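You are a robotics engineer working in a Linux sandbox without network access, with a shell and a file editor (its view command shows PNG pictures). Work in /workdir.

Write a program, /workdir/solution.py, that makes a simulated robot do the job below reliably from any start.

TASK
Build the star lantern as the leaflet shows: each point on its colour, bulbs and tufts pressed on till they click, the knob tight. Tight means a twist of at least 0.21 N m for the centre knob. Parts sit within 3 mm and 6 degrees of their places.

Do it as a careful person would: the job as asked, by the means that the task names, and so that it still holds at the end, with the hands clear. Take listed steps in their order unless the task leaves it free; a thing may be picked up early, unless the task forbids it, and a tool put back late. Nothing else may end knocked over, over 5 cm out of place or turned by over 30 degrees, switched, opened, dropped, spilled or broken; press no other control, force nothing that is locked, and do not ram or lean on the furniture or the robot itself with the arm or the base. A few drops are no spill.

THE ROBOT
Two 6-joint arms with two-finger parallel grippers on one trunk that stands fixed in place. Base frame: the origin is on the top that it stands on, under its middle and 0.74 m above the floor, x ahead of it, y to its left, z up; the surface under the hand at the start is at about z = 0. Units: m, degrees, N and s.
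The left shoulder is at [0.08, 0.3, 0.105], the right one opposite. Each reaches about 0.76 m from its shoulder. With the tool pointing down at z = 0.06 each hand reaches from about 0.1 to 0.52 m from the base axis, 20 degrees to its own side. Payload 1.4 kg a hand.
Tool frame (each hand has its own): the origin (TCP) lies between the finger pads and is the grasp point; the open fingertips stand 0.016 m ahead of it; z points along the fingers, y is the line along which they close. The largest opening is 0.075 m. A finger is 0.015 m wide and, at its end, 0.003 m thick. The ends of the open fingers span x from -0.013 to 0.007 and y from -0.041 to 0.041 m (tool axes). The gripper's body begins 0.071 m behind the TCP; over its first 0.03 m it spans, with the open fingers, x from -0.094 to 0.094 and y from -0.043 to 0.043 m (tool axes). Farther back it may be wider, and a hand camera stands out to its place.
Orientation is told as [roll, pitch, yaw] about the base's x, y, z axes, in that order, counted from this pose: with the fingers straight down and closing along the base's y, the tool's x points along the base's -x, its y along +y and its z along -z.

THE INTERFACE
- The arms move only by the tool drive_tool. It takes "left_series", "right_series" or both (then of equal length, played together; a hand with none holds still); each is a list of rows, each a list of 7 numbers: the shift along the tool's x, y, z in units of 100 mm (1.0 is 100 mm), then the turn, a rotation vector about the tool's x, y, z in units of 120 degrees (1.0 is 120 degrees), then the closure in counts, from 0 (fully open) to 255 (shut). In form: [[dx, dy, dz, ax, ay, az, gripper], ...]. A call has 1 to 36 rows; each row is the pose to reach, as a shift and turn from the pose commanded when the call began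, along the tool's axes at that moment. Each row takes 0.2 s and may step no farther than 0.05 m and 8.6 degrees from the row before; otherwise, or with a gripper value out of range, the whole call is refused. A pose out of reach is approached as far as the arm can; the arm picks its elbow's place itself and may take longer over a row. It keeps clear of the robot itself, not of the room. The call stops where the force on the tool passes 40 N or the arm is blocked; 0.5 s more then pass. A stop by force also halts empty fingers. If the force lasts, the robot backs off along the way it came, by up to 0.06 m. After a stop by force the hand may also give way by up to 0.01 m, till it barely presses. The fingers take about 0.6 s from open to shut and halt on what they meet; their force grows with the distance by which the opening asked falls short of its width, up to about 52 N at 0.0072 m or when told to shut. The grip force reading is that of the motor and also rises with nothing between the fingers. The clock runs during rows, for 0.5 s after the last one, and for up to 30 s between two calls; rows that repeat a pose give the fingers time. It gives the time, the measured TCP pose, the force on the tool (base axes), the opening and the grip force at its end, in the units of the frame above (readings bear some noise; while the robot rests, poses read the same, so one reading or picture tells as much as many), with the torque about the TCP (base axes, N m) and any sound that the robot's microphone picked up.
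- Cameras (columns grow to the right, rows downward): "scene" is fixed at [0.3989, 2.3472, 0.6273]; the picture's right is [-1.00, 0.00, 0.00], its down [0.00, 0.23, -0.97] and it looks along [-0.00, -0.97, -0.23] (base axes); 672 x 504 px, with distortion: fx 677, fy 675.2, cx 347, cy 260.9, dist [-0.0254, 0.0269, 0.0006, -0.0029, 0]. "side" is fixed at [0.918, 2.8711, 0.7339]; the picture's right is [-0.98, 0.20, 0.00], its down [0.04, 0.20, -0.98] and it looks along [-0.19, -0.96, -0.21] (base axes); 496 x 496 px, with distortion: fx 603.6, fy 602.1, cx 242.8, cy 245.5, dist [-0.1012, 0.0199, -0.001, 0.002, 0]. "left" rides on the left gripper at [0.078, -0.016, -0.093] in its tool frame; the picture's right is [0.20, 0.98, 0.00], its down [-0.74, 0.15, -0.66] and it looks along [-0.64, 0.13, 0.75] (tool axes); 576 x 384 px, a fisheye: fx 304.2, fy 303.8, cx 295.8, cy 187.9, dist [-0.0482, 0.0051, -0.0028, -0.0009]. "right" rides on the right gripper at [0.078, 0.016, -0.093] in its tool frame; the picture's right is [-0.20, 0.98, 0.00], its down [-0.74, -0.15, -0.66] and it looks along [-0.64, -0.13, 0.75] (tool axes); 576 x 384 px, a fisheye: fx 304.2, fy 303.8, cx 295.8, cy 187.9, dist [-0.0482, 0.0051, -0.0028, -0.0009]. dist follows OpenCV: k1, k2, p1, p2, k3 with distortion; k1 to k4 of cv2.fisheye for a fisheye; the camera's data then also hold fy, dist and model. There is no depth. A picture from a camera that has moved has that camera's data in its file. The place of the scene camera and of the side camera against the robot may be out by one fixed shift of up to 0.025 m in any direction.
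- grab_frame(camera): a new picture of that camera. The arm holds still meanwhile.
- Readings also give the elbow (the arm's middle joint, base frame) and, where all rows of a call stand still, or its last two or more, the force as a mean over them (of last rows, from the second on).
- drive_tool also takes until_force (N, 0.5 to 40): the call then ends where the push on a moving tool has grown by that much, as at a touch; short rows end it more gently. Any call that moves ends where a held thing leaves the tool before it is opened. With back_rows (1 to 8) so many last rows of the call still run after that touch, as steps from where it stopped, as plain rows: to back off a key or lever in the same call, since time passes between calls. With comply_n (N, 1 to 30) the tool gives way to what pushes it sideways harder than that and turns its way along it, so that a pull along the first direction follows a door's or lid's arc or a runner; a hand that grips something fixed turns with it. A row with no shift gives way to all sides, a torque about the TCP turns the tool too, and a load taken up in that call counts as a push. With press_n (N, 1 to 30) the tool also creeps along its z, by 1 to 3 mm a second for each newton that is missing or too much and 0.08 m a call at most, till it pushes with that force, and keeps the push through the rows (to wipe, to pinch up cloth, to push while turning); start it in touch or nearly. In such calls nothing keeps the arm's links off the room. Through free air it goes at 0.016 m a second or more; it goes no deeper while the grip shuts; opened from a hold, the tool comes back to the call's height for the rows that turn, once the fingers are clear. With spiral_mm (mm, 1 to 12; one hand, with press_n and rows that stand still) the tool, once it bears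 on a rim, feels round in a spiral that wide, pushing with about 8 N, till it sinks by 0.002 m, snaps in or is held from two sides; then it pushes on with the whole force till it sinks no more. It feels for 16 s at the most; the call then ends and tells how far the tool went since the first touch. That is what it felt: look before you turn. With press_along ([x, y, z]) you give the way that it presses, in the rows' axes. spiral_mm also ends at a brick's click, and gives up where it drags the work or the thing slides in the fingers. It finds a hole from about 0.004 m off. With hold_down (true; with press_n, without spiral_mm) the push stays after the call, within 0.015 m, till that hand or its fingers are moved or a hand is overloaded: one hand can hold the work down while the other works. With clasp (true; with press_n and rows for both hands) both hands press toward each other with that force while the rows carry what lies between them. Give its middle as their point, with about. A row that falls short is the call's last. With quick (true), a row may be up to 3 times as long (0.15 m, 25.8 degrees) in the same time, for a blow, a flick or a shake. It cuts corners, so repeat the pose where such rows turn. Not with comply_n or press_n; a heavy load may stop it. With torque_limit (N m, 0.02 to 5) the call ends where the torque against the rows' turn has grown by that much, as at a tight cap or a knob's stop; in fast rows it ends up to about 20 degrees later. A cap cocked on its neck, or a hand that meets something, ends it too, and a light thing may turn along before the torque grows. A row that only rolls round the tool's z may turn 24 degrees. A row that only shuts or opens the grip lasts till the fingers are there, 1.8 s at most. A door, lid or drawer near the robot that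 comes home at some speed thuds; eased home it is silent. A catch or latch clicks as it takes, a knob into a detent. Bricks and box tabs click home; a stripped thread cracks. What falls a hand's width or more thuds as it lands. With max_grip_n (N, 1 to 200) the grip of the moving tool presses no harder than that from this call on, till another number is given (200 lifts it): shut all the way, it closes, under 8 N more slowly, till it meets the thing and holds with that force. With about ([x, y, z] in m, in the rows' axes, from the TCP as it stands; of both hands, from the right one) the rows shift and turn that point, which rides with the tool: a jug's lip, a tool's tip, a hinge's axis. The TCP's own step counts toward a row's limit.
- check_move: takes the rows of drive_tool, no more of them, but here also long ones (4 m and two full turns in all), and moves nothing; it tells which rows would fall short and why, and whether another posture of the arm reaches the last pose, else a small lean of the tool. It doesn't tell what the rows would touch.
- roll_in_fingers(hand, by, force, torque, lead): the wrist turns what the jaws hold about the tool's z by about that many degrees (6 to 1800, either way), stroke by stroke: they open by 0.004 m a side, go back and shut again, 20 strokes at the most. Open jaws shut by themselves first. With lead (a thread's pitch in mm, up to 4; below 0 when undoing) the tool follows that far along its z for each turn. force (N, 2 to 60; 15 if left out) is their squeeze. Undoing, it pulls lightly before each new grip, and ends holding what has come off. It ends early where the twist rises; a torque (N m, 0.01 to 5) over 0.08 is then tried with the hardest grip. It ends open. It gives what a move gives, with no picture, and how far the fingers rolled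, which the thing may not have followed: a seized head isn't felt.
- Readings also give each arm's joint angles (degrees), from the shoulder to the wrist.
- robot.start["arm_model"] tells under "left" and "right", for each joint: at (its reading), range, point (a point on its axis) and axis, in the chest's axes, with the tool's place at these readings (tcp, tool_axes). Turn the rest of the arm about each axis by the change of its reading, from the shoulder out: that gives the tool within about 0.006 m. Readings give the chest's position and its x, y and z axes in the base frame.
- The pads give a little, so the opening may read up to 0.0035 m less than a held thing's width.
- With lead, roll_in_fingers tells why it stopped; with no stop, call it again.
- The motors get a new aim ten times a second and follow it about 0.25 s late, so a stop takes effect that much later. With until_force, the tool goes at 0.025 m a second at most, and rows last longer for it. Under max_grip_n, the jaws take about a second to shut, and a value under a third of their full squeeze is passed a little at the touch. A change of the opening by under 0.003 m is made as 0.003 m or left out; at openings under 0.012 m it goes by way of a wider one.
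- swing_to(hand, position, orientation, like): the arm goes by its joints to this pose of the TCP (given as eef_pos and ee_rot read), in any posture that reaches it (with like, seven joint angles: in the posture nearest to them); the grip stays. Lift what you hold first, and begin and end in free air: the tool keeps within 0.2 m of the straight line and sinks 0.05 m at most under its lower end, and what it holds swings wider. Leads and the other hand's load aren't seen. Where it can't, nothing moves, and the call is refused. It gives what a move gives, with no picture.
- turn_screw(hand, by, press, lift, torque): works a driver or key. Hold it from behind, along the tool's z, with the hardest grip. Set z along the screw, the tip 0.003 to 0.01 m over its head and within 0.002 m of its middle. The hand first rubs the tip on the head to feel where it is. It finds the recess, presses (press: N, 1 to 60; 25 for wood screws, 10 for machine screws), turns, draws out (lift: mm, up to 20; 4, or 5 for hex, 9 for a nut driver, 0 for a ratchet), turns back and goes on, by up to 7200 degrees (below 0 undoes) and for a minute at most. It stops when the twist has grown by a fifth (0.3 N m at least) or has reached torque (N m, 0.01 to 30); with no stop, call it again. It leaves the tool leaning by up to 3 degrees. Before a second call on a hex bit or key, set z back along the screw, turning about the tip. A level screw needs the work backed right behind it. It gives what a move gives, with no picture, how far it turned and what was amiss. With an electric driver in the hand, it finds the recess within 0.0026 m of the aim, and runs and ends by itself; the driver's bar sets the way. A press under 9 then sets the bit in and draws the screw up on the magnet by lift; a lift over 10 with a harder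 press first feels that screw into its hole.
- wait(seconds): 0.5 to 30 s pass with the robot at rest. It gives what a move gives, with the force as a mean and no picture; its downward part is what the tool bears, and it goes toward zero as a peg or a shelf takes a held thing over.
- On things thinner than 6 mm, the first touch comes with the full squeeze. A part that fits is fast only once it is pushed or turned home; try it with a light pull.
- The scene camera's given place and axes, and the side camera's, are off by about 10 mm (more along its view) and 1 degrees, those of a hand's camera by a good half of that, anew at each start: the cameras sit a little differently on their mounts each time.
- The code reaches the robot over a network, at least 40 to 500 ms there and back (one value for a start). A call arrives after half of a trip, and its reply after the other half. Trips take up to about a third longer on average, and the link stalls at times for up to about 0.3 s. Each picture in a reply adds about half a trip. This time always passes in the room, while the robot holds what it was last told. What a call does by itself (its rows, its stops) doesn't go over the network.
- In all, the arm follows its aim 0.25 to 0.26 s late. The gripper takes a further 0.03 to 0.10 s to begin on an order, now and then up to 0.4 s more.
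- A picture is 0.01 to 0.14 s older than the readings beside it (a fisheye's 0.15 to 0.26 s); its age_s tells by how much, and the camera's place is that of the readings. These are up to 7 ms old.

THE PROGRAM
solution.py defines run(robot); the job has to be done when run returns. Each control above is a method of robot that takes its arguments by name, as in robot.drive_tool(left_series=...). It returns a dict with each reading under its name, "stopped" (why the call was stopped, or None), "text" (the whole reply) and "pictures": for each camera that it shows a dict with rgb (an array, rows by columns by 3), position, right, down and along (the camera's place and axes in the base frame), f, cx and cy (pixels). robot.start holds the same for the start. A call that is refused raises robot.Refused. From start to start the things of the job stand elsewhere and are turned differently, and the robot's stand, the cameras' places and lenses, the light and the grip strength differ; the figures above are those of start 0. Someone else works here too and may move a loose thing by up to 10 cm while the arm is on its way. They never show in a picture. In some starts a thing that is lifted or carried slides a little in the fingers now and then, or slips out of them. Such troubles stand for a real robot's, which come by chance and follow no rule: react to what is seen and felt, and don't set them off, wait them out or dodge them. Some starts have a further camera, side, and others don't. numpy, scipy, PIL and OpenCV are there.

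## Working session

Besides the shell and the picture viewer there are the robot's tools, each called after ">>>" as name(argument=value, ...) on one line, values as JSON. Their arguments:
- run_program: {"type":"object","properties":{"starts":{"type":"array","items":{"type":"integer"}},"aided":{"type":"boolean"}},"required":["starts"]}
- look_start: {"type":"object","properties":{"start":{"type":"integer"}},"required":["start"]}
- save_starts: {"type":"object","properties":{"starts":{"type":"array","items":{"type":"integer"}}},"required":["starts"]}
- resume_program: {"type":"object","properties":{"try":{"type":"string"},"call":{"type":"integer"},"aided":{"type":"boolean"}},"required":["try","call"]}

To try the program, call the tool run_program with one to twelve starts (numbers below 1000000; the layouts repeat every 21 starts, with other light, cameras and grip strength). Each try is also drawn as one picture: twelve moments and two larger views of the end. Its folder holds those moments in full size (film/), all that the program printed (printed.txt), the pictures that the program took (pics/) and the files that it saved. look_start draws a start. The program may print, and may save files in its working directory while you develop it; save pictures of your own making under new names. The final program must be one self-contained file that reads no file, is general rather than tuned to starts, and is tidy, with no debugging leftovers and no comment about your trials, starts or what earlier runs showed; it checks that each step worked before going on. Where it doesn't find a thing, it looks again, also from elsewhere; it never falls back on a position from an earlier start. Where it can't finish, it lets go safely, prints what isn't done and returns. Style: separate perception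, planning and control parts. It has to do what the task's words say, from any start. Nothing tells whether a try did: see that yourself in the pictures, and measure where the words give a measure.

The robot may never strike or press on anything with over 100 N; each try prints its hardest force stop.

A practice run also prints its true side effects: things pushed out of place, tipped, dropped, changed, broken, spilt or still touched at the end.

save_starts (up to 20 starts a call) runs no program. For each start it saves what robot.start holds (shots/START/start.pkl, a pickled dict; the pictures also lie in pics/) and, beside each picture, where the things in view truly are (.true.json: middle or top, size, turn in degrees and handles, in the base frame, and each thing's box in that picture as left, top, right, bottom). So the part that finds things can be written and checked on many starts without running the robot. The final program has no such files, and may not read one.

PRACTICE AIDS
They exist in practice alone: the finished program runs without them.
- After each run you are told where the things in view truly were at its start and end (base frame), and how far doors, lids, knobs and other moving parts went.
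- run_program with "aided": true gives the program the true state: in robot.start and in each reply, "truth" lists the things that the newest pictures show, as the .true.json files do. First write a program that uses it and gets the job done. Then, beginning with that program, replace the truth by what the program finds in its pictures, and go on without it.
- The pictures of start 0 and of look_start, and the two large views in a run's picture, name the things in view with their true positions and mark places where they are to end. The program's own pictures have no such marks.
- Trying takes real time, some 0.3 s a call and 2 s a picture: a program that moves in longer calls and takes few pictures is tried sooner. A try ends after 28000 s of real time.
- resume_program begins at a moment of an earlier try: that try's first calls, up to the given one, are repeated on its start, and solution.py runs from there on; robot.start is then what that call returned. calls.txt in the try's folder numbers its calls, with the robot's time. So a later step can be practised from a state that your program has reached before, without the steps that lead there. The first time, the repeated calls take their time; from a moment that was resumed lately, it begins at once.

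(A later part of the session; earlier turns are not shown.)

```bash
cd /workdir; cat parts/60_control.py parts/65_rig.py parts/67_survey.py
```

```text
# =============================================================================
# Control
# =============================================================================

FRICTION = np.array([0.35, 0.24, 0.53, 0.65, 0.75, 0.75]) * DEG
FRICTION_PER_LOAD = np.array([0, 0.138, 0.08, 0.27, 0.28, 0]) * DEG
SAG = np.array([0, 0.06, 0.02, 0.025, 0, 0])
AIM_SCATTER = np.array([0.4, 0.6, 0.8, 0.5, 0.3, 0.3]) * DEG
OPENINGS, CLOSURES = (0, 0.008, 0.016, 0.028, 0.04, 0.057, 0.075), (255, 230, 200, 160, 120, 60, 0)
ROW_SHIFT, ROW_TURN, MOST_ROWS = 0.046, 8 * DEG, 36
# With less bend than this in the elbow, the arm takes longer to come to rest.
STRETCHED = 35 * DEG


class Trouble(Exception):
    """A step did not go as planned; doubted is a thing that has to be looked for anew."""

    def __init__(self, text, doubted=None):
        super().__init__(text)
        self.doubted = doubted


class Missing(Trouble):
    """A thing is not where it was."""

    def __init__(self, thing):
        super().__init__(f"the {thing.name} is not where it was", thing)


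def friction(weight):
    """How far a joint's command has to lead before the joint moves."""
    return FRICTION + FRICTION_PER_LOAD * np.abs(weight)


def closure_for(opening):
    return float(np.interp(opening, OPENINGS, CLOSURES))


class Arm:
    """Drives one arm by its joints, with the friction and the give of each allowed for."""

    def __init__(self, robot, hand, world):
        self.robot, self.hand, self.world = robot, hand, world
        self.calibration, self.chain = world.arms[hand], CHAINS[hand]
        self.command = self.joints_in(robot.start)
        self.links = self.command - give(-gravity(self.chain, self.command))
        self.closure, self.clicks = 0, 0
        self.learnt = np.zeros((3, 6))
        self.read(robot.start)

    def joints_in(self, reply):
        rot = Rotation.from_euler("xyz", reply[f"{self.hand}_ee_rot"], degrees=True).as_matrix() @ DOWN
        return self.chain.solve(pose(reply[f"{self.hand}_eef_pos"], rot))[0]

    def read(self, reply):
        """Takes in a reply; a link stays where it was for as long as the slack of its joint allows."""
        self.reply, self.motors, self.opening = reply, self.joints_in(reply), reply[f"{self.hand}_opening"]
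        self.clicks += any(line.startswith("heard:") and ("snap" in line or "click" in line) for line in reply["text"].splitlines())
        weight, lead = gravity(self.chain, self.motors), self.command - self.motors
        limit = np.maximum(friction(weight), np.abs(lead) - AIM_SCATTER)
        most, least = (give(STIFFNESS * np.clip(lead + s * AIM_SCATTER, -limit, limit) - weight) for s in (1, -1))
        self.links = np.clip(self.links, self.motors - most, self.motors - least)
        self.world.follow(self.hand, self.motors)

    @property
    def angles(self):
        return self.motors + self.calibration.lead(self.motors - self.links)

    @property
    def tool(self):
        return self.calibration.tool(self.angles)

    def state(self, picture=None):
        return View(self.hand, picture, self.motors, self.motors - self.links, self.opening)

    def view(self):
        return self.state(Picture(self.robot.grab_frame(camera=self.hand)["pictures"][self.hand]))

    def twist_about(self, point):
        """The torque on the tool about the upright axis through a point."""
        force, torque = (self.reply[f"{self.hand}_wrist_{name}"] for name in ("force", "torque"))
        return torque[2] + np.cross(self.tool[:3, 3] - point, force)[2]

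    def rows(self, start, commands):
        """The rows of one call that lead from the command start through these commands."""
        moves = inverse(self.chain.tool(start)) @ self.chain.tool(np.array(commands))
        turns = Rotation.from_matrix(moves[:, :3, :3]).as_rotvec() / (120 * DEG)
        return {f"{self.hand}_series": np.c_[moves[:, :3, 3] * 10, turns, np.full(len(moves), self.closure)].tolist()}

    def steps_between(self, a, b, speed=1.0):
        """How many rows it takes from one set of joint values to another."""
        tools = self.chain.tool(np.linspace(a, b, 9))
        steps = np.array([difference(p, q) for p, q in itertools.pairwise(tools)]).reshape(-1, 2, 3)
        return int((8 * np.linalg.norm(steps, axis=2) / (ROW_SHIFT, ROW_TURN)).max() / speed) + 1

    def drive(self, commands, **options):
        """Plays joint commands, a row each."""
        commands = np.clip(commands, self.chain.low + DEG / 2, self.chain.high - DEG / 2)
        commands = np.vstack([np.linspace(a, b, self.steps_between(a, b) + 1)[1:]
                              for a, b in itertools.pairwise([self.command, *commands])])
        for part in np.array_split(commands, (len(commands) - 1) // MOST_ROWS + 1):
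            reply = self.robot.drive_tool(**self.rows(self.command, part), **options)
            self.command = self.joints_in(reply) if reply["stopped"] else part[-1]
            self.read(reply)
            if reply["stopped"]:
                log("STOP", reply["stopped"])
                self.regain()
                raise Trouble(reply["stopped"])

    def regain(self):
        """Makes the robot's commanded pose the one where the arm stands."""
        self.command, self.learnt[0] = self.motors, 0
        with suppress(self.robot.Refused):
            self.read(self.robot.swing_to(hand=self.hand, position=list(self.reply[f"{self.hand}_eef_pos"]),
                                          orientation=list(self.reply[f"{self.hand}_ee_rot"])))

    def command_for(self, angles, sense=0, load=0.0):
        """The command that brings the links to angles, each moving in its sense, against a load on the joints."""
        weight = gravity(self.chain, angles)
        lead = sense * friction(weight) + self.learnt[sense, range(6)] + (load - SAG * weight) / STIFFNESS
        return angles - self.calibration.lead(give(STIFFNESS * lead - weight)) + lead

    def follow(self, path, hold=2, load=lambda angles: 0.0):
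        """Carries the links through path, a row for each of its points; returns the sense of their last steps."""
        at, commands = self.angles, []
        for angles in path:
            sense = np.where(np.abs(angles - at) > 0.02 * DEG, np.sign(angles - at), 0).astype(int)
            at = np.where(sense, angles, at)
            commands.append(self.command_for(at, sense, load(at)))
        before = self.angles  # dev
        sluggish = min(self.angles[2], np.min(path, axis=0)[2]) < STRETCHED
        self.drive(commands + commands[-1:] * (hold + 4 * sluggish))
        log_move(self, before, at, sense)
        return sense

    def travel(self, waypoints, speed=0.8):
        """Goes by way of these joint values; returns whether the robot has let the arm get about as far as the last."""
        self.learnt[0] = 0
        self.follow(np.vstack([np.linspace(a, b, self.steps_between(a, b, speed) + 1)[1:] for a, b in itertools.pairwise(waypoints)]))
        if np.any(np.abs(self.command - self.motors) > friction(gravity(self.chain, self.motors)) + 2.5 * DEG):
            log("SHORT", (self.command - self.motors) / DEG)
            self.regain()
        return np.abs(self.angles - waypoints[-1]).max() < 12 * DEG

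    def line(self, goal):
        """Moves the tool straight to a pose."""
        start = self.tool
        twist = difference(goal, start)
        count = int(max(np.linalg.norm(twist[:3]) / 0.008, np.linalg.norm(twist[3:]) / (4 * DEG))) + 2
        self.follow(self.calibration.solve(np.array([nudged(start, twist * s) for s in np.arange(1, count + 1) / count]))[0])

    def aim(self, point, goal, with_yaw=False):
        """Joint values at which a point of the tool lies as in the tool pose goal, by shoulder and wrist alone."""
        angles, target = self.angles, apply(goal, point[None])[0]
        axes, joints = ([0, 1, 2, 5], [1, 3, 4, 5]) if with_yaw else ([0, 1, 2], [1, 3, 4])
        for _ in range(3):
            tool = self.calibration.tool(angles)
            miss = np.r_[target - apply(tool, point[None])[0], difference(goal, tool)[3:]]
            slopes = self.chain.jacobian(angles, apply(self.chain.tool(angles), point[None])[0])
            angles[joints] += np.linalg.solve(slopes[axes][:, joints], miss[axes])
        return angles

    def miss(self, point, goal, with_yaw=False):
        """How far off its goal the point would come down by the shoulder alone."""
        step = (self.aim(point, goal, with_yaw) - self.angles)[3:]
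        slopes = self.chain.jacobian(self.angles, apply(self.chain.tool(self.angles), point[None])[0])[:, 3:]
        return np.linalg.norm(np.r_[slopes[:2] @ step, with_yaw * 0.05 * slopes[5] @ step])

    def settle(self, point, goal, tolerance, with_yaw=False):
        """Trims the wrist until the shoulder alone will bring the point down on its goal; learns what each joint needs."""
        for _ in range(14):
            if self.miss(point, goal, with_yaw) < tolerance:
                return
            step = (self.aim(point, goal, with_yaw) - self.angles) * [0, 0, 0, 1, 1, 1]
            step[np.abs(step) * [0, 0, 0, 0.22, 0.17, 0.07] < tolerance / 2] = 0
            before = self.angles  # dev
            target = self.angles + 0.85 * step
            sense = self.follow([target])
            error = np.where(sense, 0.2 * np.clip(target - self.angles, -0.6 * DEG, 0.6 * DEG), 0.7 * (target - self.angles))
            self.learnt[sense, range(6)] = np.clip(self.learnt[sense, range(6)] + error, -2 * DEG, 2 * DEG)
            log("trim", step[3:] / DEG, (self.angles - before) / DEG, self.learnt[:, 2:5].ravel() / DEG, level=2)

    def dip(self, shoulder, rows=3):
        """Turns the shoulder alone to an angle."""
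        self.follow(np.linspace(self.angles, self.angles + (shoulder - self.angles[1]) * np.eye(6)[1], rows + 1)[1:])

    def pressing(self, point, force):
        """The joint torques, by posture, with which a point of the tool pushes straight down."""
        return lambda angles: -force * self.chain.jacobian(angles, apply(self.chain.tool(angles), point[None])[0])[2]

    def push(self, point, goal, force, **options):
        """Pushes down with a point of the tool, where the tool pose goal has it. A stop only ends the push."""
        angles = self.aim(point, goal)
        with suppress(Trouble):
            self.drive([self.command_for(angles, 0, self.pressing(point, force)(angles))] * 3, **options)

    def rise(self, height):
        """Lifts the tool straight up, by as much of a height as the arm can."""
        tools = np.array([shifted(self.tool, UP * height * share) for share in (1, 0.75, 0.5, 0.25)])
        self.line(tools[(self.calibration.solve(tools)[1] > 0).argmax()])

    def rest(self):
        self.drive([self.command_for(self.angles)] * 3)

    def fingers(self, opening, **options):
        """Sets the fingers while the links stay where they are."""
        self.closure = closure_for(opening)
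        self.drive([self.command_for(self.angles)] * 6, **options)


PARKED = np.array([0, -35, 105, 70, 0, 0]) * DEG
TRAVEL_FLOOR, SEARCH_FLOOR, LANTERN_HEIGHT = 0.02, 0.07, 0.085
NUDGE = np.array([MM, MM, 0, 0, 0, 0.5 * DEG])


def parked(arm):
    return np.abs(arm.angles - PARKED).max() < 12 * DEG


class Rig:
    """Both arms among the things: moves that keep clear, and looks that keep the world up to date."""

    def __init__(self, robot, world):
        self.robot, self.world = robot, world
        self.arms = {hand: Arm(robot, hand, world) for hand in CHAINS}
        self.frame, self.leaflet, self.block = (next(t for t in world.things if t.kind == k) for k in ("frame", "leaflet", "block"))
        self.rng = np.random.default_rng(0)
        self.samples, self.view = {}, None

    def other(self, arm):
        return next(other for other in self.arms.values() if other is not arm)

    def held(self, arm):
        return next((thing for thing in self.world.things if thing.holder == arm.hand), None)

    def room(self, arm, floor=TRAVEL_FLOOR):
        other, held = self.other(arm), self.held(arm)
        if self.frame.pose is None and self.frame.mounted:
            floor = LANTERN_HEIGHT
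        balls = whole_arm(other.chain, other.angles, other.opening)
        return Room(self.world, arm.hand, arm.opening, balls, held and load_balls(held, held.pose), floor=floor)

    def go(self, arm, choices, floor=TRAVEL_FLOOR):
        """Takes the arm to the first of these joint values that it gets to."""
        room = self.room(arm, floor)
        for angles in choices[:4]:
            route = room.route(arm.angles, angles, self.rng)
            if route is not None and arm.travel(route):
                return
        raise Trouble("there is no free way for the arm")

    def hover(self, arm, tool):
        """Takes the hand to a little above a tool pose."""
        angles, margins = arm.calibration.solve(np.array([shifted(tool, UP * h) for h in (0.04, 0.025, 0.012, 0)]))
        self.go(arm, angles[(margins > DEG) & (self.room(arm).body_gap(angles) > 0)])

    def face(self, arm, thing, sample):
        """Turns the arm's camera on a thing; sample is a view by it with the hand as it is."""
        self.go(arm, lookouts_on(self.world, self.room(arm, SEARCH_FLOOR), sample, arm.angles, thing, self.rng), SEARCH_FLOOR)

    def look(self, arm, *things):
        """Takes a picture and fits these things and the lantern in it; returns the fits of the first one's landmarks."""
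        self.view = arm.view()
        landmarks = [t for t in self.frame.landmarks if t.pose is not None and expected(self.world, self.view, t)]
        fits = {thing: track(self.world, self.view, thing) for thing in dict.fromkeys((*landmarks, *things))}
        return [fits[thing] for thing in things[0].landmarks if thing in fits]

    def sees(self, arm, *things):
        """Whether a new picture bears out the first of these things."""
        return any(fit.good for fit in self.look(arm, *things))

    def watch(self, arm, *things):
        """Looks at the work in hand, and gives it up if two pictures show that the first of these things has gone."""
        for _ in range(2):
            if max((fit.match for fit in self.look(arm, *things) if fit.count > 20), default=1) > 0.35:
                return
        raise Missing(things[0])

    def verify(self, arm, thing, *others):
        """Makes sure that a thing is where it is thought to be, if need be from elsewhere; returns whether the arm has stayed."""
        for attempt in range(4):
            if attempt > 1:
                self.face(arm, thing, self.view)
            self.world.loosen(thing, NUDGE / 2 if thing is self.frame and not attempt else 4 * NUDGE)
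            if self.sees(arm, thing, *others):
                return attempt < 2
        raise Missing(thing)

    def approach(self, arm, tool, thing, *others):
        """Takes the hand over the pose tool() and makes sure of the thing there."""
        self.hover(arm, tool())
        if not self.verify(arm, thing, *others):
            self.hover(arm, tool())

    def park(self, arm, floor=TRAVEL_FLOOR):
        if not parked(arm):
            self.go(arm, [PARKED] * 3, floor)

    def rooms_for(self, thing, opening=None, spare=SPARE):
        """Each arm's room for handling a thing while the other arm is parked."""
        opening = opening or approach_opening(thing)
        return {hand: Room(self.world, hand, opening, whole_arm(self.other(arm).chain, PARKED, 0), ignore=thing, spare=spare)
                for hand, arm in self.arms.items()}


# =============================================================================
# Looking round
# =============================================================================

class Survey:
    """Finds things by looking where the table has not been seen well yet."""

    def __init__(self, rig, area=AREA, fallen=False):
        self.rig, self.world, self.area, self.fallen = rig, rig.world, area, fallen
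        self.cells = table_grid((area[0][1] - area[0][0]) / 28, area) + UP * 0.02
        self.seen = np.zeros(len(self.cells))
        self.views, self.doubts = [], 0

    def take(self, arm):
        """Takes a picture; it also has to show the frame at its place, once that is known."""
        view, frame = arm.view(), self.rig.frame
        self.views = self.views[-23:] + [view]
        self.seen = np.maximum(self.seen, sight(self.world, view, self.world.camera(view), self.cells))
        if frame.pose is not None:
            fits = confirm(self.world, [view], frame)
            self.doubts = 0 if any(fit.good for fit in fits) else self.doubts + bool(fits)
            if self.doubts > 1:
                raise Missing(frame)
        return view

    def interest(self):
        """How much each cell is worth a look: nothing behind the wall, under the frame or out of reach."""
        worth = ~taken([t for t in self.world.standing() if t.kind == "leaflet" or t.kind == "frame" and not self.fallen], self.cells)
        worth &= np.hypot(self.cells[:, 0] - 0.06, np.abs(self.cells[:, 1]) - 0.3) < 0.85
        if self.rig.leaflet.pose is not None:
            worth &= apply(inverse(self.rig.leaflet.pose), self.cells)[:, 0] < 0.2
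        centre = (0.4, 0.1) if self.rig.frame.pose is None else self.rig.frame.pose[:2, 3]
        return worth * np.clip((0.7 - np.linalg.norm(self.cells[:, :2] - centre, axis=1)) / 0.2, 0.05, 1)

    def explore(self, arms):
        """Takes the one picture that shows the most that is new."""
        offers, interest = [], self.interest()
        for arm in arms:
            angles, cameras = lookouts(self.rig.room(arm, SEARCH_FLOOR), self.rig.rng)
            gains = (sight(self.world, self.rig.samples[arm.hand], cameras[:250], self.cells) - self.seen).clip(0) @ interest
            gains /= effort(arm.angles, angles[:250])
            offers.append((gains.max(initial=0), arm, angles[np.argsort(-gains)]))
        _, arm, choices = max(offers, key=lambda offer: offer[0])
        with suppress(Trouble):
            self.rig.go(arm, choices, SEARCH_FLOOR)
        return self.take(arm)

    def find_large(self, thing, arms, tries):
        """Looks for the frame or the leaflet, in one picture after another."""
        for view in self.views[::-1] + [None] * tries:
            if find(self.world, [view or self.explore(arms)], [thing], self.area):
                return True
            if view is None and (self.interest() @ (self.seen > 0.2)) > 0.9 * self.interest().sum():
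                self.seen *= 0.3
        return False

    def knocked_away(self):
        """Gives up the places of loose parts that several pictures do not show there; returns those parts."""
        gone, before = [], self.world.snapshot()
        for thing in self.world.standing():
            if thing.name in SEATS and thing.seat is None:
                self.world.loosen(thing, 2 * NUDGE)
                fits = confirm(self.world, self.views[-8:], thing)
                gone += [thing] * (len(fits) > 1 and not any(fit.good for fit in fits))
        self.world.restore(before)
        for thing in gone:
            self.world.forget(thing)
        log("!! knocked away", [thing.name for thing in gone])
        return gone

    def find_small(self, things, arms, batches):
        """Looks for parts, with more pictures for as long as one is missing; also for others that a fall has hit."""
        sought = list(things)
        for count in batches:
            for _ in range(count):
                self.explore(arms)
            sought += [thing for thing in self.knocked_away() if thing not in sought] if self.fallen else []
            for name in dict.fromkeys(thing.name for thing in sought):
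                missing = [thing for thing in sought if thing.name == name and thing.pose is None]
                find(self.world, self.views, missing, self.area, self.fallen)
                for thing in missing:
                    if self.fallen and thing.pose is not None:
                        self.inspect(thing, arms)
            if all(thing.pose is not None for thing in things):
                return True
            self.seen *= 0.5
        return False

    def inspect(self, thing, arms):
        """Looks at a thing from close by and from several sides, and finds it anew in those pictures alone."""
        rig, views = self.rig, []
        for _ in range(4):
            eyes = [self.world.camera(view)[:3, 3] for view in views]
            offers = [(*close_ups(self.world, rig.room(arm), rig.samples[arm.hand], thing, eyes, rig.rng), arm) for arm in arms]
            choices, _, arm = max(offers, key=lambda offer: offer[1].max(initial=0))
            with suppress(Trouble):
                rig.go(arm, choices)
            views.append(self.take(arm))
        area = apply(thing.pose, thing.shape.corners).mean(0)[:2, None] + np.array([-1, 1]) * (0.025 + thing.shape.radius / 2)
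        self.world.forget(thing)
        log_views(self.world, views, thing, area)
        find(self.world, views, [thing], area, fallen=True)

    def calibrate(self, arm, count):
        """Learns an arm's errors from pictures of the frame taken in different postures."""
        for _ in range(count):
            with suppress(Trouble):
                self.rig.face(arm, self.rig.frame, self.rig.samples[arm.hand])
            self.take(arm)
        with suppress(Trouble):
            self.rig.park(arm, SEARCH_FLOOR)


def place_block(rig):
    """The block lies under the row of bulbs that stand in it."""
    row = np.array([thing.pose[:3, 3] for thing in rig.world.standing() if in_block(thing)])
    if len(row) > 1 and (rig.block.pose is None or not taken([rig.block], row).all()):
        direction = np.linalg.svd(row - row.mean(0))[2][0]
        rig.world.put(rig.block, flat_pose(*row.mean(0)[:2], bearing(direction)), np.zeros(6))


def find_all(rig, survey):
    world, arms = rig.world, list(rig.arms.values())
    for thing in (rig.frame, rig.leaflet):
        if not survey.find_large(thing, arms, 24):
            raise Trouble(f"the {thing.name} is not to be seen")
    for arm in arms:
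        survey.calibrate(arm, 5)
    world.loosen(rig.leaflet, NEW_SPREAD)
    confirm(world, survey.views, rig.leaflet)
    survey.find_small([thing for thing in world.things if thing.name in SEATS], arms, (9, 5, 5, 5, 5))
    place_block(rig)
    for thing in world.things:
        thing.home = None if thing.pose is None else thing.pose[:3, 3]


def look_round(rig):
    """Calibrates both arms and finds all things; begins anew if the frame is moved meanwhile."""
    survey = Survey(rig)
    for arm in rig.arms.values():
        rig.samples[arm.hand] = survey.take(arm)
        rig.world.fit_mount(rig.samples[arm.hand])
    for arm in rig.arms.values():
        arm.travel([arm.angles, PARKED])
    for _ in range(3):
        with suppress(Missing):
            return find_all(rig, survey)
        log("!! frame moved in survey")
        survey = Survey(rig)
        for thing in rig.world.things:
            if thing is not rig.leaflet:
                rig.world.forget(thing)
    return find_all(rig, survey)


def look_for(rig, things, near=None):
    """Finds things of one kind anew: first round a place, then on the whole table."""
    arms = list(rig.arms.values())
    for area in ([near[:2, None] + [-0.17, 0.17]] if near is not None else []) + [AREA]:
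        survey = Survey(rig, area, fallen=True)
        if things[0] is rig.frame:
            found = survey.find_large(rig.frame, arms, 10)
            if found:
                survey.calibrate(rig.arms[survey.views[-1].hand], 2)
        else:
            found = survey.find_small(things, arms, (12, 8, 8) if area is AREA else (4, 4))
        if found:
            break
    if things[0].kind == "bulb":
        place_block(rig)
    if all(thing.pose is None for thing in things):
        raise Trouble(f"the {things[0].name} is not to be seen")
```

```bash
cd /workdir; cat parts/68_skills.py parts/70_task.py
```

```text
# =============================================================================
# Handling the parts
# =============================================================================

HELD_SPREAD = np.array([1.0 * MM, 0.3 * MM, 0.6 * MM, 0.4 * DEG, 1.0 * DEG, 1.5 * DEG])
SET_SPREAD = np.array([2 * MM, 2 * MM, 0.5 * MM, 0.3 * DEG, 0.3 * DEG, 2 * DEG])
# The rim that each kind has to pass on the way down: its height above the seat, and the aim's tolerance.
RIMS = {kind: np.array(sizes) * MM for kind, sizes in
        {"bulb": (10, 0.6), "tuft": (10.2, 0.6), "point": (7, 1.0), "rosette": (24.2, 0.6), "knob": (7, 0.6)}.items()}
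REST_SPREAD = np.array([2.5 * MM, 2.5 * MM, 2 * MM, 1.5 * DEG, 1.5 * DEG, 3 * DEG])
BESIDE, OVER_POINTS = 0.01, 0.056
# Where to try for a hole in turn, ahead of the hand and to its left (mm).
TRIALS = ((0, 0), (0, 0), (-1.6, 0), (1.6, 0), (0, 1.6), (0, -1.6), (-3.2, 0), (3.2, 0))
CLICK_FORCES = (10, 16, 22, 27, 32, 36, 39, 39)
DRAWING_FORCE = 3
THREAD_PITCH, TIGHT, SNUG = 1.25 * MM, 0.36, 0.08


class Hands:
    """Picks parts up, sets them down and mounts them."""

    def __init__(self, rig):
        self.rig, self.world, self.frame = rig, rig.world, rig.frame

    @staticmethod
    def grips(arm, thing):
        return -0.005 < arm.opening - GRIPS[thing.kind][1] * MM < 0.003

    def close_on(self, arm, thing):
        arm.fingers(0, max_grip_n=GRIPS[thing.kind][2])
        log("opening", arm.opening, arm.reply[arm.hand + "_grip_force"])
        if not self.grips(arm, thing):
            arm.fingers(approach_opening(thing))
            raise Trouble(f"the fingers did not close on the {thing.name}", thing)

    def line_up(self, arm, point, goal, tolerance, things, with_yaw=False):
        """Looks and trims until a picture shows that a point of the tool will come down as in the pose goal()."""
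        for slack in (1, 1, 1.5, 2, 3):
            self.rig.watch(arm, *things)
            log("miss", arm.miss(point(), goal(), with_yaw) * 1000)
            if arm.miss(point(), goal(), with_yaw) < slack * tolerance:
                return
            arm.settle(point(), goal(), 0.7 * tolerance, with_yaw)
        raise Trouble("the hand does not line up")

    def grasp(self, arm, thing, grip):
        """Closes the fingers on a thing; returns its pose in the tool's axes."""
        def over(height):
            return shifted(above_table(thing.pose @ grip), (UP + thing.pose[:3, 2] * [0.5, 0.5, 0]) * height)

        clear = min(apply(thing.pose, thing.shape.corners)[:, 2].max() - apply(over(0), FINGERTIPS)[:, 2].min(), 0.035) + 0.008
        arm.closure = closure_for(approach_opening(thing))
        self.rig.approach(arm, lambda: over(clear), thing)
        arm.line(over(clear))
        self.rig.watch(arm, thing)
        arm.line(over(0.005))
        self.line_up(arm, lambda: PAD, lambda: over(0), 0.0012, [thing])
        for _ in range(3):
            arm.dip(arm.aim(PAD, over(0.0005))[1])
            if arm.tool[2, 3] < over(0.003)[2, 3]:
                break
        self.rig.watch(arm, thing)
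        held = inverse(arm.tool) @ thing.pose
        log("grip off", difference(arm.tool, over(0)) * ([1000] * 3 + [1 / DEG] * 3))
        self.close_on(arm, thing)
        return squeezed(held)

    def pick(self, arm, thing, grip):
        held = self.grasp(arm, thing, grip)
        self.world.put(thing, held, HELD_SPREAD * [1, 1, 1, 1, 1, 1 + 3 * (thing.kind == "point")], arm.hand)
        arm.rise(0.06)
        self.rig.look(arm, thing)
        log("held", difference(thing.pose, inverse(grip)) * ([1000] * 3 + [1 / DEG] * 3))
        if not self.grips(arm, thing):
            raise Trouble(f"the {thing.name} has slipped out")

    def release(self, arm, thing):
        """Lets go and lifts the hand; returns whether a picture shows the thing where it was left."""
        arm.fingers((GRIPS[thing.kind][1] + 14) * MM)
        arm.rise(0.045)
        return self.rig.sees(arm, thing)

    def set_down(self, arm, thing, place):
        def over(height):
            return shifted(place @ inverse(thing.pose), UP * height)

        self.rig.hover(arm, over(0.03))
        self.rig.look(arm, thing)
        arm.line(over(0.006))
        arm.dip(arm.aim(thing.pose[:3, 3], over(-0.004))[1])
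        arm.push(thing.pose[:3, 3], over(0), 2)
        arm.rest()
        off = difference(arm.tool @ thing.pose, place)
        log("set down", off * ([1000] * 3 + [1 / DEG] * 3))
        if off[2] > 0.007:
            raise Trouble(f"something lies under the {thing.name}")
        self.world.put(thing, nudged(place, off * [1, 1, 0, 0, 0, 1]), SET_SPREAD)
        self.release(arm, thing)

    def slide_frame(self, arm, handle, grip, shift):
        """Slides the frame over the table by a handle in its middle."""
        centre = self.grasp(arm, handle, grip)[:3, 3]
        arm.line(shifted(arm.tool, shift))
        arm.rest()
        self.world.put(self.frame, flat_pose(*apply(arm.tool, centre[None])[0, :2], yaw_of(self.frame.pose)), 2 * SET_SPREAD)
        arm.fingers(approach_opening(handle))
        arm.rise(0.045)

    def draw(self, arm, point, tip, touch, shift):
        """Draws a point over the table with the shut fingers' tip pressed lightly on its top."""
        def over(height):
            return shifted(point.pose @ touch, UP * height)

        arm.closure = closure_for(0)
        self.rig.approach(arm, lambda: over(0.022), point)
        arm.line(over(0.008))
        self.line_up(arm, lambda: tip, lambda: over(0), 0.002, [point])
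        arm.dip(arm.aim(tip, over(0))[1])
        arm.push(tip, over(0), DRAWING_FORCE)
        start = arm.tool
        log("touch", (apply(start, tip[None])[0] - point.pose[:3, 3]) * 1000)
        path = np.array([shifted(start, shift * share) for share in np.linspace(0, 1, 20)[1:]])
        arm.follow(arm.calibration.solve(path)[0], load=arm.pressing(tip, DRAWING_FORCE))
        moved = np.diff(apply(np.array([start, arm.tool]), tip[None]), axis=0)[0, 0] * [1, 1, 0]
        log("drawn", shift * 1000, moved * 1000, apply(arm.tool, tip[None])[0, 2] * 1000)
        self.world.put(point, shifted(point.pose, moved), NEW_SPREAD)
        arm.rise(0.04)
        self.rig.verify(arm, point)

    def off_seat(self, arm, thing, seat):
        """How far a part lies from a seat on the frame: sideways, upward and in its turn."""
        off = inverse(self.frame.pose @ seat) @ (arm.tool @ thing.pose if thing.holder else thing.pose)
        log_seat(arm, thing, self.frame.pose @ seat)
        return np.hypot(*off[:2, 3]), off[2, 3], lean_of(off) if thing.shape.round else np.linalg.norm(difference(off, pose())[3:])

    def sink(self, arm, point, seat):
        """Lowers a point between its neighbours, outward of its seat where there is more room."""
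        def over(height):
            return self.frame.pose @ seat @ pose([BESIDE, 0, height]) @ inverse(point.pose)

        self.rig.approach(arm, lambda: over(OVER_POINTS), self.frame, point)
        arm.line(over(OVER_POINTS))
        self.line_up(arm, lambda: point.pose[:3, 3], lambda: over(OVER_POINTS - 0.005), 0.003, [self.frame, point], True)
        arm.line(over(0.014))
        self.rig.look(arm, point)
        if self.off_seat(arm, point, seat)[1] > 0.024:
            raise Trouble(f"the {point.name} catches on the way down")

    def enter(self, arm, thing, seat, aside):
        """Lets a held part down on its seat, aiming aside of it; returns whether it goes in."""
        def over(height):
            return shifted(self.frame.pose @ seat @ inverse(thing.pose), aside + UP * height)

        rim, tolerance = RIMS[thing.kind]
        arm.line(over(rim + 0.005))
        if self.off_seat(arm, thing, seat)[1] > rim + 0.015:
            raise Trouble(f"something is in the way of the {thing.name}")
        self.line_up(arm, lambda: thing.pose[:3, 3], lambda: over(rim - MM), tolerance, [self.frame, thing], not thing.shape.round)
        tip = thing.pose[:3, 3]
        arm.dip(arm.aim(tip, over(rim - 0.003))[1])
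        short = self.off_seat(arm, thing, seat)[1] - rim
        if short > MM:
            arm.dip(arm.aim(tip, over(rim - 0.003 - short))[1])
        log_seat(arm, thing, self.frame.pose @ seat, "dipped")
        arm.follow(np.linspace(arm.angles, arm.aim(tip, over(0)), 4)[1:])
        arm.push(tip, over(0), 4)
        sideways, height, _ = self.off_seat(arm, thing, seat)
        if height < -0.004 or sideways > 0.008:
            raise Trouble(f"the {thing.name} has come down beside its seat")
        if thing.kind == "knob":
            self.twist(arm, (arm.tool @ thing.pose)[:3, 3], 45 * DEG, 6)
            return self.stays_down(arm)
        if abs(height - rim) < 0.0045 and thing.shape.round:
            self.world.touch(arm.state(), thing, self.frame, height - rim)
        return height < max(rim / 2, rim - 0.006)

    @staticmethod
    def stays_down(arm):
        """Whether what the hand grips holds against a light pull."""
        arm.rest()
        start = arm.tool
        arm.line(shifted(start, UP * 0.008))
        risen = arm.tool[2, 3] - start[2, 3]
        log("risen", risen * 1000)
        arm.line(start)
        return risen < 0.005

    @staticmethod
    def click(arm, thing, goal, clicks):
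        """Presses a part ever harder till the microphone has counted more than so many clicks; returns whether it has."""
        tip, slanted = thing.pose[:3, 3], too_slanted(thing.kind, pitch_of(arm.tool))
        for force in CLICK_FORCES[:1 if slanted else None]:
            if arm.clicks > clicks:
                break
            arm.push(tip, goal, force, max_grip_n=max(GRIPS[thing.kind][2], 1.35 * force))
            log("pressed", force, arm.clicks - clicks, arm.reply[arm.hand + "_wrist_force"])
        arm.push(tip, goal, 3)
        if arm.clicks == clicks and not slanted:
            raise Trouble(f"the {thing.name} does not click")
        return arm.clicks > clicks

    def mount(self, arm, thing, seat):
        """Sets a held part on a seat of the frame, makes it fast if its kind needs that and the grip allows, and lets go."""
        if thing.kind == "point":
            self.sink(arm, thing, seat)
        else:
            above = shifted(seat, UP * (RIMS[thing.kind][0] + 0.005))
            self.rig.approach(arm, lambda: self.frame.pose @ above @ inverse(thing.pose), self.frame, thing)
        axes, clicks = turn(2, bearing(arm.tool[:3, 1]) - np.pi / 2)[:, :2], arm.clicks
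        if not any(self.enter(arm, thing, seat, axes @ trial * MM) for trial in TRIALS):
            raise Trouble(f"the {thing.name} does not go on its seat")
        fast = thing.kind == "knob" or thing.kind in PRESSED and self.click(arm, thing, self.frame.pose @ seat @ inverse(thing.pose), clicks)
        arm.rest()
        self.world.loosen(self.frame, NUDGE)
        if fast:
            self.world.attach(thing, self.frame, shifted(seat, UP * 0.006 * (thing.kind == "knob")))
        else:
            self.world.put_on(thing, self.frame, seat, REST_SPREAD)
        if not (self.release(arm, thing) or fast):
            self.rig.verify(arm, thing)

    @staticmethod
    def twist(arm, centre, angle, press):
        """Turns the hand clockwise about the upright axis through centre, pressing down there."""
        start = arm.tool
        turns = -np.linspace(0, angle, int(angle / (5 * DEG)) + 2)[1:]
        path = arm.calibration.solve(pose(centre, turn(2, turns)) @ pose(-centre) @ start)[0]
        arm.follow(path, 3, arm.pressing(apply(inverse(start), centre[None])[0], press))

    def turn_knob(self, arm, knob, sweep, twists):
        """Turns the gripped knob by sweep or till it is tight, noting its twists; returns the angle and whether it is."""
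        turned = 0.0
        while True:
            resistance = twists[-1] - np.median(twists) if len(twists) > 4 else 0.0
            if turned > sweep - 4 * DEG or (turned and resistance > TIGHT):
                return turned, resistance > TIGHT
            step, press = (8 * DEG, 14) if resistance > SNUG else (25 * DEG, 8)
            step = min(step, sweep - turned)
            self.twist(arm, knob.pose[:3, 3], step, press)
            twists.append(arm.twist_about(knob.pose[:3, 3]))
            turned += step

    def tighten(self, arm, knob, stroke, twists):
        """Screws the knob down stroke by stroke; twists holds what the wrist has felt of it so far."""
        def at(angle, height):
            return pose(knob.pose[:3, 3] + UP * height) @ grip_pose("knob", angle, stroke.pitch)

        heading, sweep, turned = stroke.heading, stroke.sweep, stroke.sweep / 2
        arm.closure = closure_for(approach_opening(knob))
        self.rig.approach(arm, lambda: at(heading - turned, 0.012), self.frame, knob)
        arm.line(at(heading - turned, 0.006))
        for _ in range(int(2700 * DEG / sweep)):
            arm.follow(arm.calibration.solve(np.array([at(angle, 0.006) for angle in heading - np.linspace(turned, 0, 30)[1:]]))[0])
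            self.world.loosen(self.frame, NUDGE)
            self.line_up(arm, lambda: PAD, lambda: at(heading, 0), 0.001, [self.frame, knob])
            arm.dip(arm.aim(PAD, at(heading, 0.002))[1])
            self.close_on(arm, knob)
            count = len(twists)  # dev
            turned, tight = self.turn_knob(arm, knob, sweep, twists)
            log("knob", round(turned / DEG), (inverse(self.frame.pose) @ knob.pose)[:3, 3] * 1000, yaw_of(self.frame.pose) / DEG, np.array(twists[count:]))
            lowered = shifted(knob.seat, -UP * THREAD_PITCH * turned / (2 * np.pi))
            self.world.attach(knob, self.frame, max(lowered, SEATS["knob"][0], key=lambda seat: seat[2, 3]))
            arm.rest()
            if tight:
                self.world.loosen(knob, np.r_[0, 0, 2 * MM, 0, 0, 0])
                if self.release(arm, knob) and self.off_seat(arm, knob, SEATS["knob"][0])[1] > 0.003:
                    raise Trouble("the knob binds before it is down")
                return
            arm.fingers(approach_opening(knob))
        raise Trouble("the knob does not get tight")

    def back_off(self, arm):
        """Lifts the hand clear after a trouble; returns the part that has slipped out of it, if any."""
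        thing = self.rig.held(arm)
        with suppress(Trouble):
            arm.rest()
            if thing is None and arm.closure == CLOSURES[0]:
                arm.fingers(arm.opening + 0.016)
            arm.rise(np.clip(0.13 - arm.tool[2, 3], 0.005, 0.07))
        return thing if thing and not self.grips(arm, thing) else None


# =============================================================================
# The job
# =============================================================================

STEPS = (["bulb"] * 5 + [f"{colour} point" for colour in ("yellow", "red", "white", "blue", "green")]
         + ["rosette", "knob", "tightening"] + ["tuft"] * 5)
TRIES, SLIDES, AWKWARD_SEAT, AWKWARD_CARRY = 24, 8, 2.5, 10.5


def kit():
    things = [Thing("frame", frame_shape()), Thing("leaflet", leaflet_shape()), Thing("block", block_shape())]
    things += [Thing("point", point_shape(colour), colour) for colour in ARM_COLOURS]
    things += [Thing("rosette", rosette_shape()), Thing("knob", knob_shape())]
    return things + [Thing(kind, shape) for kind, shape in (("tuft", tuft_shape()), ("bulb", bulb_shape())) for _ in range(5)]


class Builder:
    """Takes the leaflet's steps in their order, and each again after a trouble."""

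    def __init__(self, rig):
        self.rig, self.world, self.frame, self.hands = rig, rig.world, rig.frame, Hands(rig)
        self.steps, self.twists = list(STEPS), []
        self.part = self.seat = self.plan = None
        self.failed, self.last_seen, self.slides_left = [], {}, SLIDES

    def loose(self, name):
        return [thing for thing in self.world.things if thing.name == name and thing not in self.frame.mounted]

    def free_seats(self, name):
        used = [part.seat[:2, 3] for part in self.frame.mounted if part.name == name]
        return [seat for seat in SEATS[name] if all(np.linalg.norm(seat[:2, 3] - other) > 0.01 for other in used)]

    def choose(self, name):
        """The loose part of this name that lies on a seat, else the one that is the easiest to mount; and its seat."""
        parts, seats = [thing for thing in self.loose(name) if thing.pose is not None], self.free_seats(name)
        for part, seat in itertools.product(parts, seats):
            if np.linalg.norm((self.frame.pose @ seat - part.pose)[:2, 3]) < 0.02:
                return part, seat

        def costs(thing, place):
            return np.array([grip_costs(room, thing.kind, place).min(1) for room in self.rig.rooms_for(thing).values()])

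        sources = np.array([costs(part, part.pose) for part in parts])
        targets = np.array([costs(parts[0], self.frame.pose @ seat) for seat in seats])
        table = (sources[:, None] + targets).min((2, 3)).clip(None, 50)
        order = min(itertools.permutations(range(len(seats)), len(parts)), key=lambda o: (table[range(len(o)), o] ** 2).sum())
        first = table[range(len(order)), order].argmin()
        return parts[first], seats[order[first]]

    def locate(self, name):
        """Looks for the frame and for the loose parts of a name, if they are not known."""
        for kind in dict.fromkeys(("frame", name)):
            things = self.loose(kind)
            unknown = [thing for thing in things if thing.pose is None]
            if unknown and (kind in self.last_seen or unknown == things):
                look_for(self.rig, unknown, self.last_seen.pop(kind, None))

    def take_arm(self, hand):
        """The arm that is to work, once the other one is out of its way."""
        self.rig.park(self.rig.other(self.rig.arms[hand]))
        return self.rig.arms[hand]

    def lose(self, thing):
        """Gives up the place of a thing, to look for it round there."""
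        self.last_seen[thing.name] = (self.rig.arms[thing.holder].tool if thing.holder else thing.pose)[:3, 3]
        for other in list(filter(in_block, self.world.standing())) if in_block(thing) else [thing]:
            self.world.forget(other)

    def shift_frame(self, band):
        """Slides the frame toward a band of distances from an arm, if there is room; returns whether it did."""
        shift = plan_frame_shift(self.world, self.frame, band, 1 + len(self.failed)) if self.slides_left else None
        handle = [self.frame, *(part for part in self.frame.mounted if part.kind in ("rosette", "knob"))][-1]
        plan = None if shift is None else plan_slide(self.rig.rooms_for(handle), handle.kind, handle.pose, shift)
        if plan:
            log("== slide", plan[0], self.frame.pose[:2, 3], shift * 1000)
            self.slides_left -= 1
            self.hands.slide_frame(self.take_arm(plan[0]), handle, plan[1], shift)
            self.lose(self.frame)
        return plan is not None

    def bring_point_nearer(self, point):
        """Draws a far point toward an arm if there is room; returns whether it did."""
        places = nearer_places(self.world, self.rig.rooms_for(point), point)
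        plan = plan_draw(places, self.rig.rooms_for(point, opening=2 * MM), point)
        if plan:
            log("== draw", plan[0], point.pose[:2, 3], plan[3] * 1000)
            self.hands.draw(self.take_arm(plan[0]), point, *plan[1:])
        return plan is not None

    def rests_on_seat(self, part, seat):
        """Whether a part that needs no fastening has been seen at its place."""
        sideways, height, turned = self.hands.off_seat(None, part, seat)
        return part.kind in RESTING and sideways < 0.003 and abs(height) < 0.0035 and turned < 5 * DEG

    def fetch(self, name):
        """Picks up the next part of a name, unless it is at its place or something has first to be brought nearer."""
        self.part, self.seat = self.choose(name)
        if self.rests_on_seat(self.part, self.seat):
            self.world.attach(self.part, self.frame, self.seat)
            return
        rooms, goal, self.plan = self.rig.rooms_for(self.part), self.frame.pose @ self.seat, None
        awkward = min(grip_costs(room, self.part.kind, goal).min() for room in rooms.values()) > AWKWARD_SEAT
        if self.shift_frame(BEST_REACH if awkward or len(self.failed) > 2 else FAIR_REACH):
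            return
        picking = self.rig.rooms_for(self.part, spare=SPARE * (1 - min(self.failed.count(None), 3)))
        self.plan = plan_transfer(self.world, picking, rooms, self.part, goal, self.failed)
        far = self.plan is None or self.plan.cost > AWKWARD_CARRY + 2 * len(self.failed)
        if far and self.part.kind == "point" and not tipped(self.part) and self.bring_point_nearer(self.part):
            return
        if self.plan is None:
            raise Trouble(f"the {name} is out of reach")
        arm = self.take_arm(self.plan.hand)
        log("==", name, arm.hand, "cost", round(self.plan.cost, 1), "pitch", round(self.plan.pitch / DEG), self.part.pose[:2, 3], "" if self.plan.staging is None else self.plan.staging[:2, 3])
        self.hands.pick(arm, self.part, self.plan.grip)

    def deliver(self):
        """Takes the held part to its seat; to the table instead if it is to be gripped anew."""
        part, staging = self.part, self.plan.staging
        arm = self.take_arm(part.holder)
        target = self.frame.pose @ self.seat if staging is None else staging
        place = easiest_turn(self.rig.rooms_for(part)[arm.hand], part, target, staging is None)
        if place is None or self.failed.count(self.plan) > 1 + (part.kind == "bulb"):
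            self.put_away(arm, part)
            self.lose(part)
            self.failed.append(self.plan)
        elif staging is None:
            self.hands.mount(arm, part, inverse(self.frame.pose) @ place)
        else:
            self.hands.set_down(arm, part, place)

    def put_away(self, arm, part):
        place = easiest_spot(self.world, self.rig.rooms_for(part)[arm.hand], part)
        if place is None:
            raise Trouble(f"there is no place to put the {part.name} down")
        self.hands.set_down(arm, part, place)

    def tighten(self):
        knob = next(part for part in self.frame.mounted if part.kind == "knob")
        self.plan = plan_stroke(self.rig.rooms_for(knob), knob, self.failed)
        if self.plan is None:
            raise Trouble("no hand can turn the knob")
        log("== tighten", self.plan.hand, np.array([self.plan.pitch, self.plan.heading, self.plan.sweep]) / DEG)
        self.hands.tighten(self.take_arm(self.plan.hand), knob, self.plan, self.twists)

    def recover(self, trouble):
        """Gets the hands clear and gives up the places of things that have gone."""
        log("!! TROUBLE", trouble)
        gone = [trouble.doubted] if trouble.doubted else []
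        if not isinstance(trouble, Missing):
            self.failed.append(self.plan)
        for arm in self.rig.arms.values():
            if not parked(arm):
                gone += filter(None, [self.hands.back_off(arm)])
        for thing in dict.fromkeys(gone):
            self.lose(self.frame if thing in self.frame.mounted else thing)

    def take_step(self, name):
        left = len(self.loose(name))
        self.failed, self.plan = [], None
        for _ in range(TRIES):
            try:
                self.locate(name)
                if name == "tightening":
                    return self.tighten()
                if self.part and self.part.holder:
                    self.deliver()
                else:
                    self.fetch(name)
            except Trouble as trouble:
                self.recover(trouble)
            if len(self.loose(name)) < left:
                return None
        raise Trouble(f"the {name} fails again and again")

    def build(self):
        while self.steps:
            self.take_step(self.steps[0])
            self.steps.pop(0)
            log_step(self)

    def let_go(self):
        """Puts down what a hand still holds and takes both hands away from the work."""
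        for arm in self.rig.arms.values():
            with suppress(Trouble, self.rig.robot.Refused):
                if self.rig.held(arm):
                    self.put_away(arm, self.rig.held(arm))
            with suppress(Trouble, self.rig.robot.Refused):
                self.rig.park(arm)


def run(robot):
    builder = Builder(Rig(robot, World(kit())))
    try:
        look_round(builder.rig)
        builder.build()
    except (Trouble, robot.Refused) as trouble:
        print(f"Giving up: {trouble}. Not done: {', '.join(builder.steps)}.")
    else:
        print("The lantern is built.")
    finally:
        builder.let_go()
```

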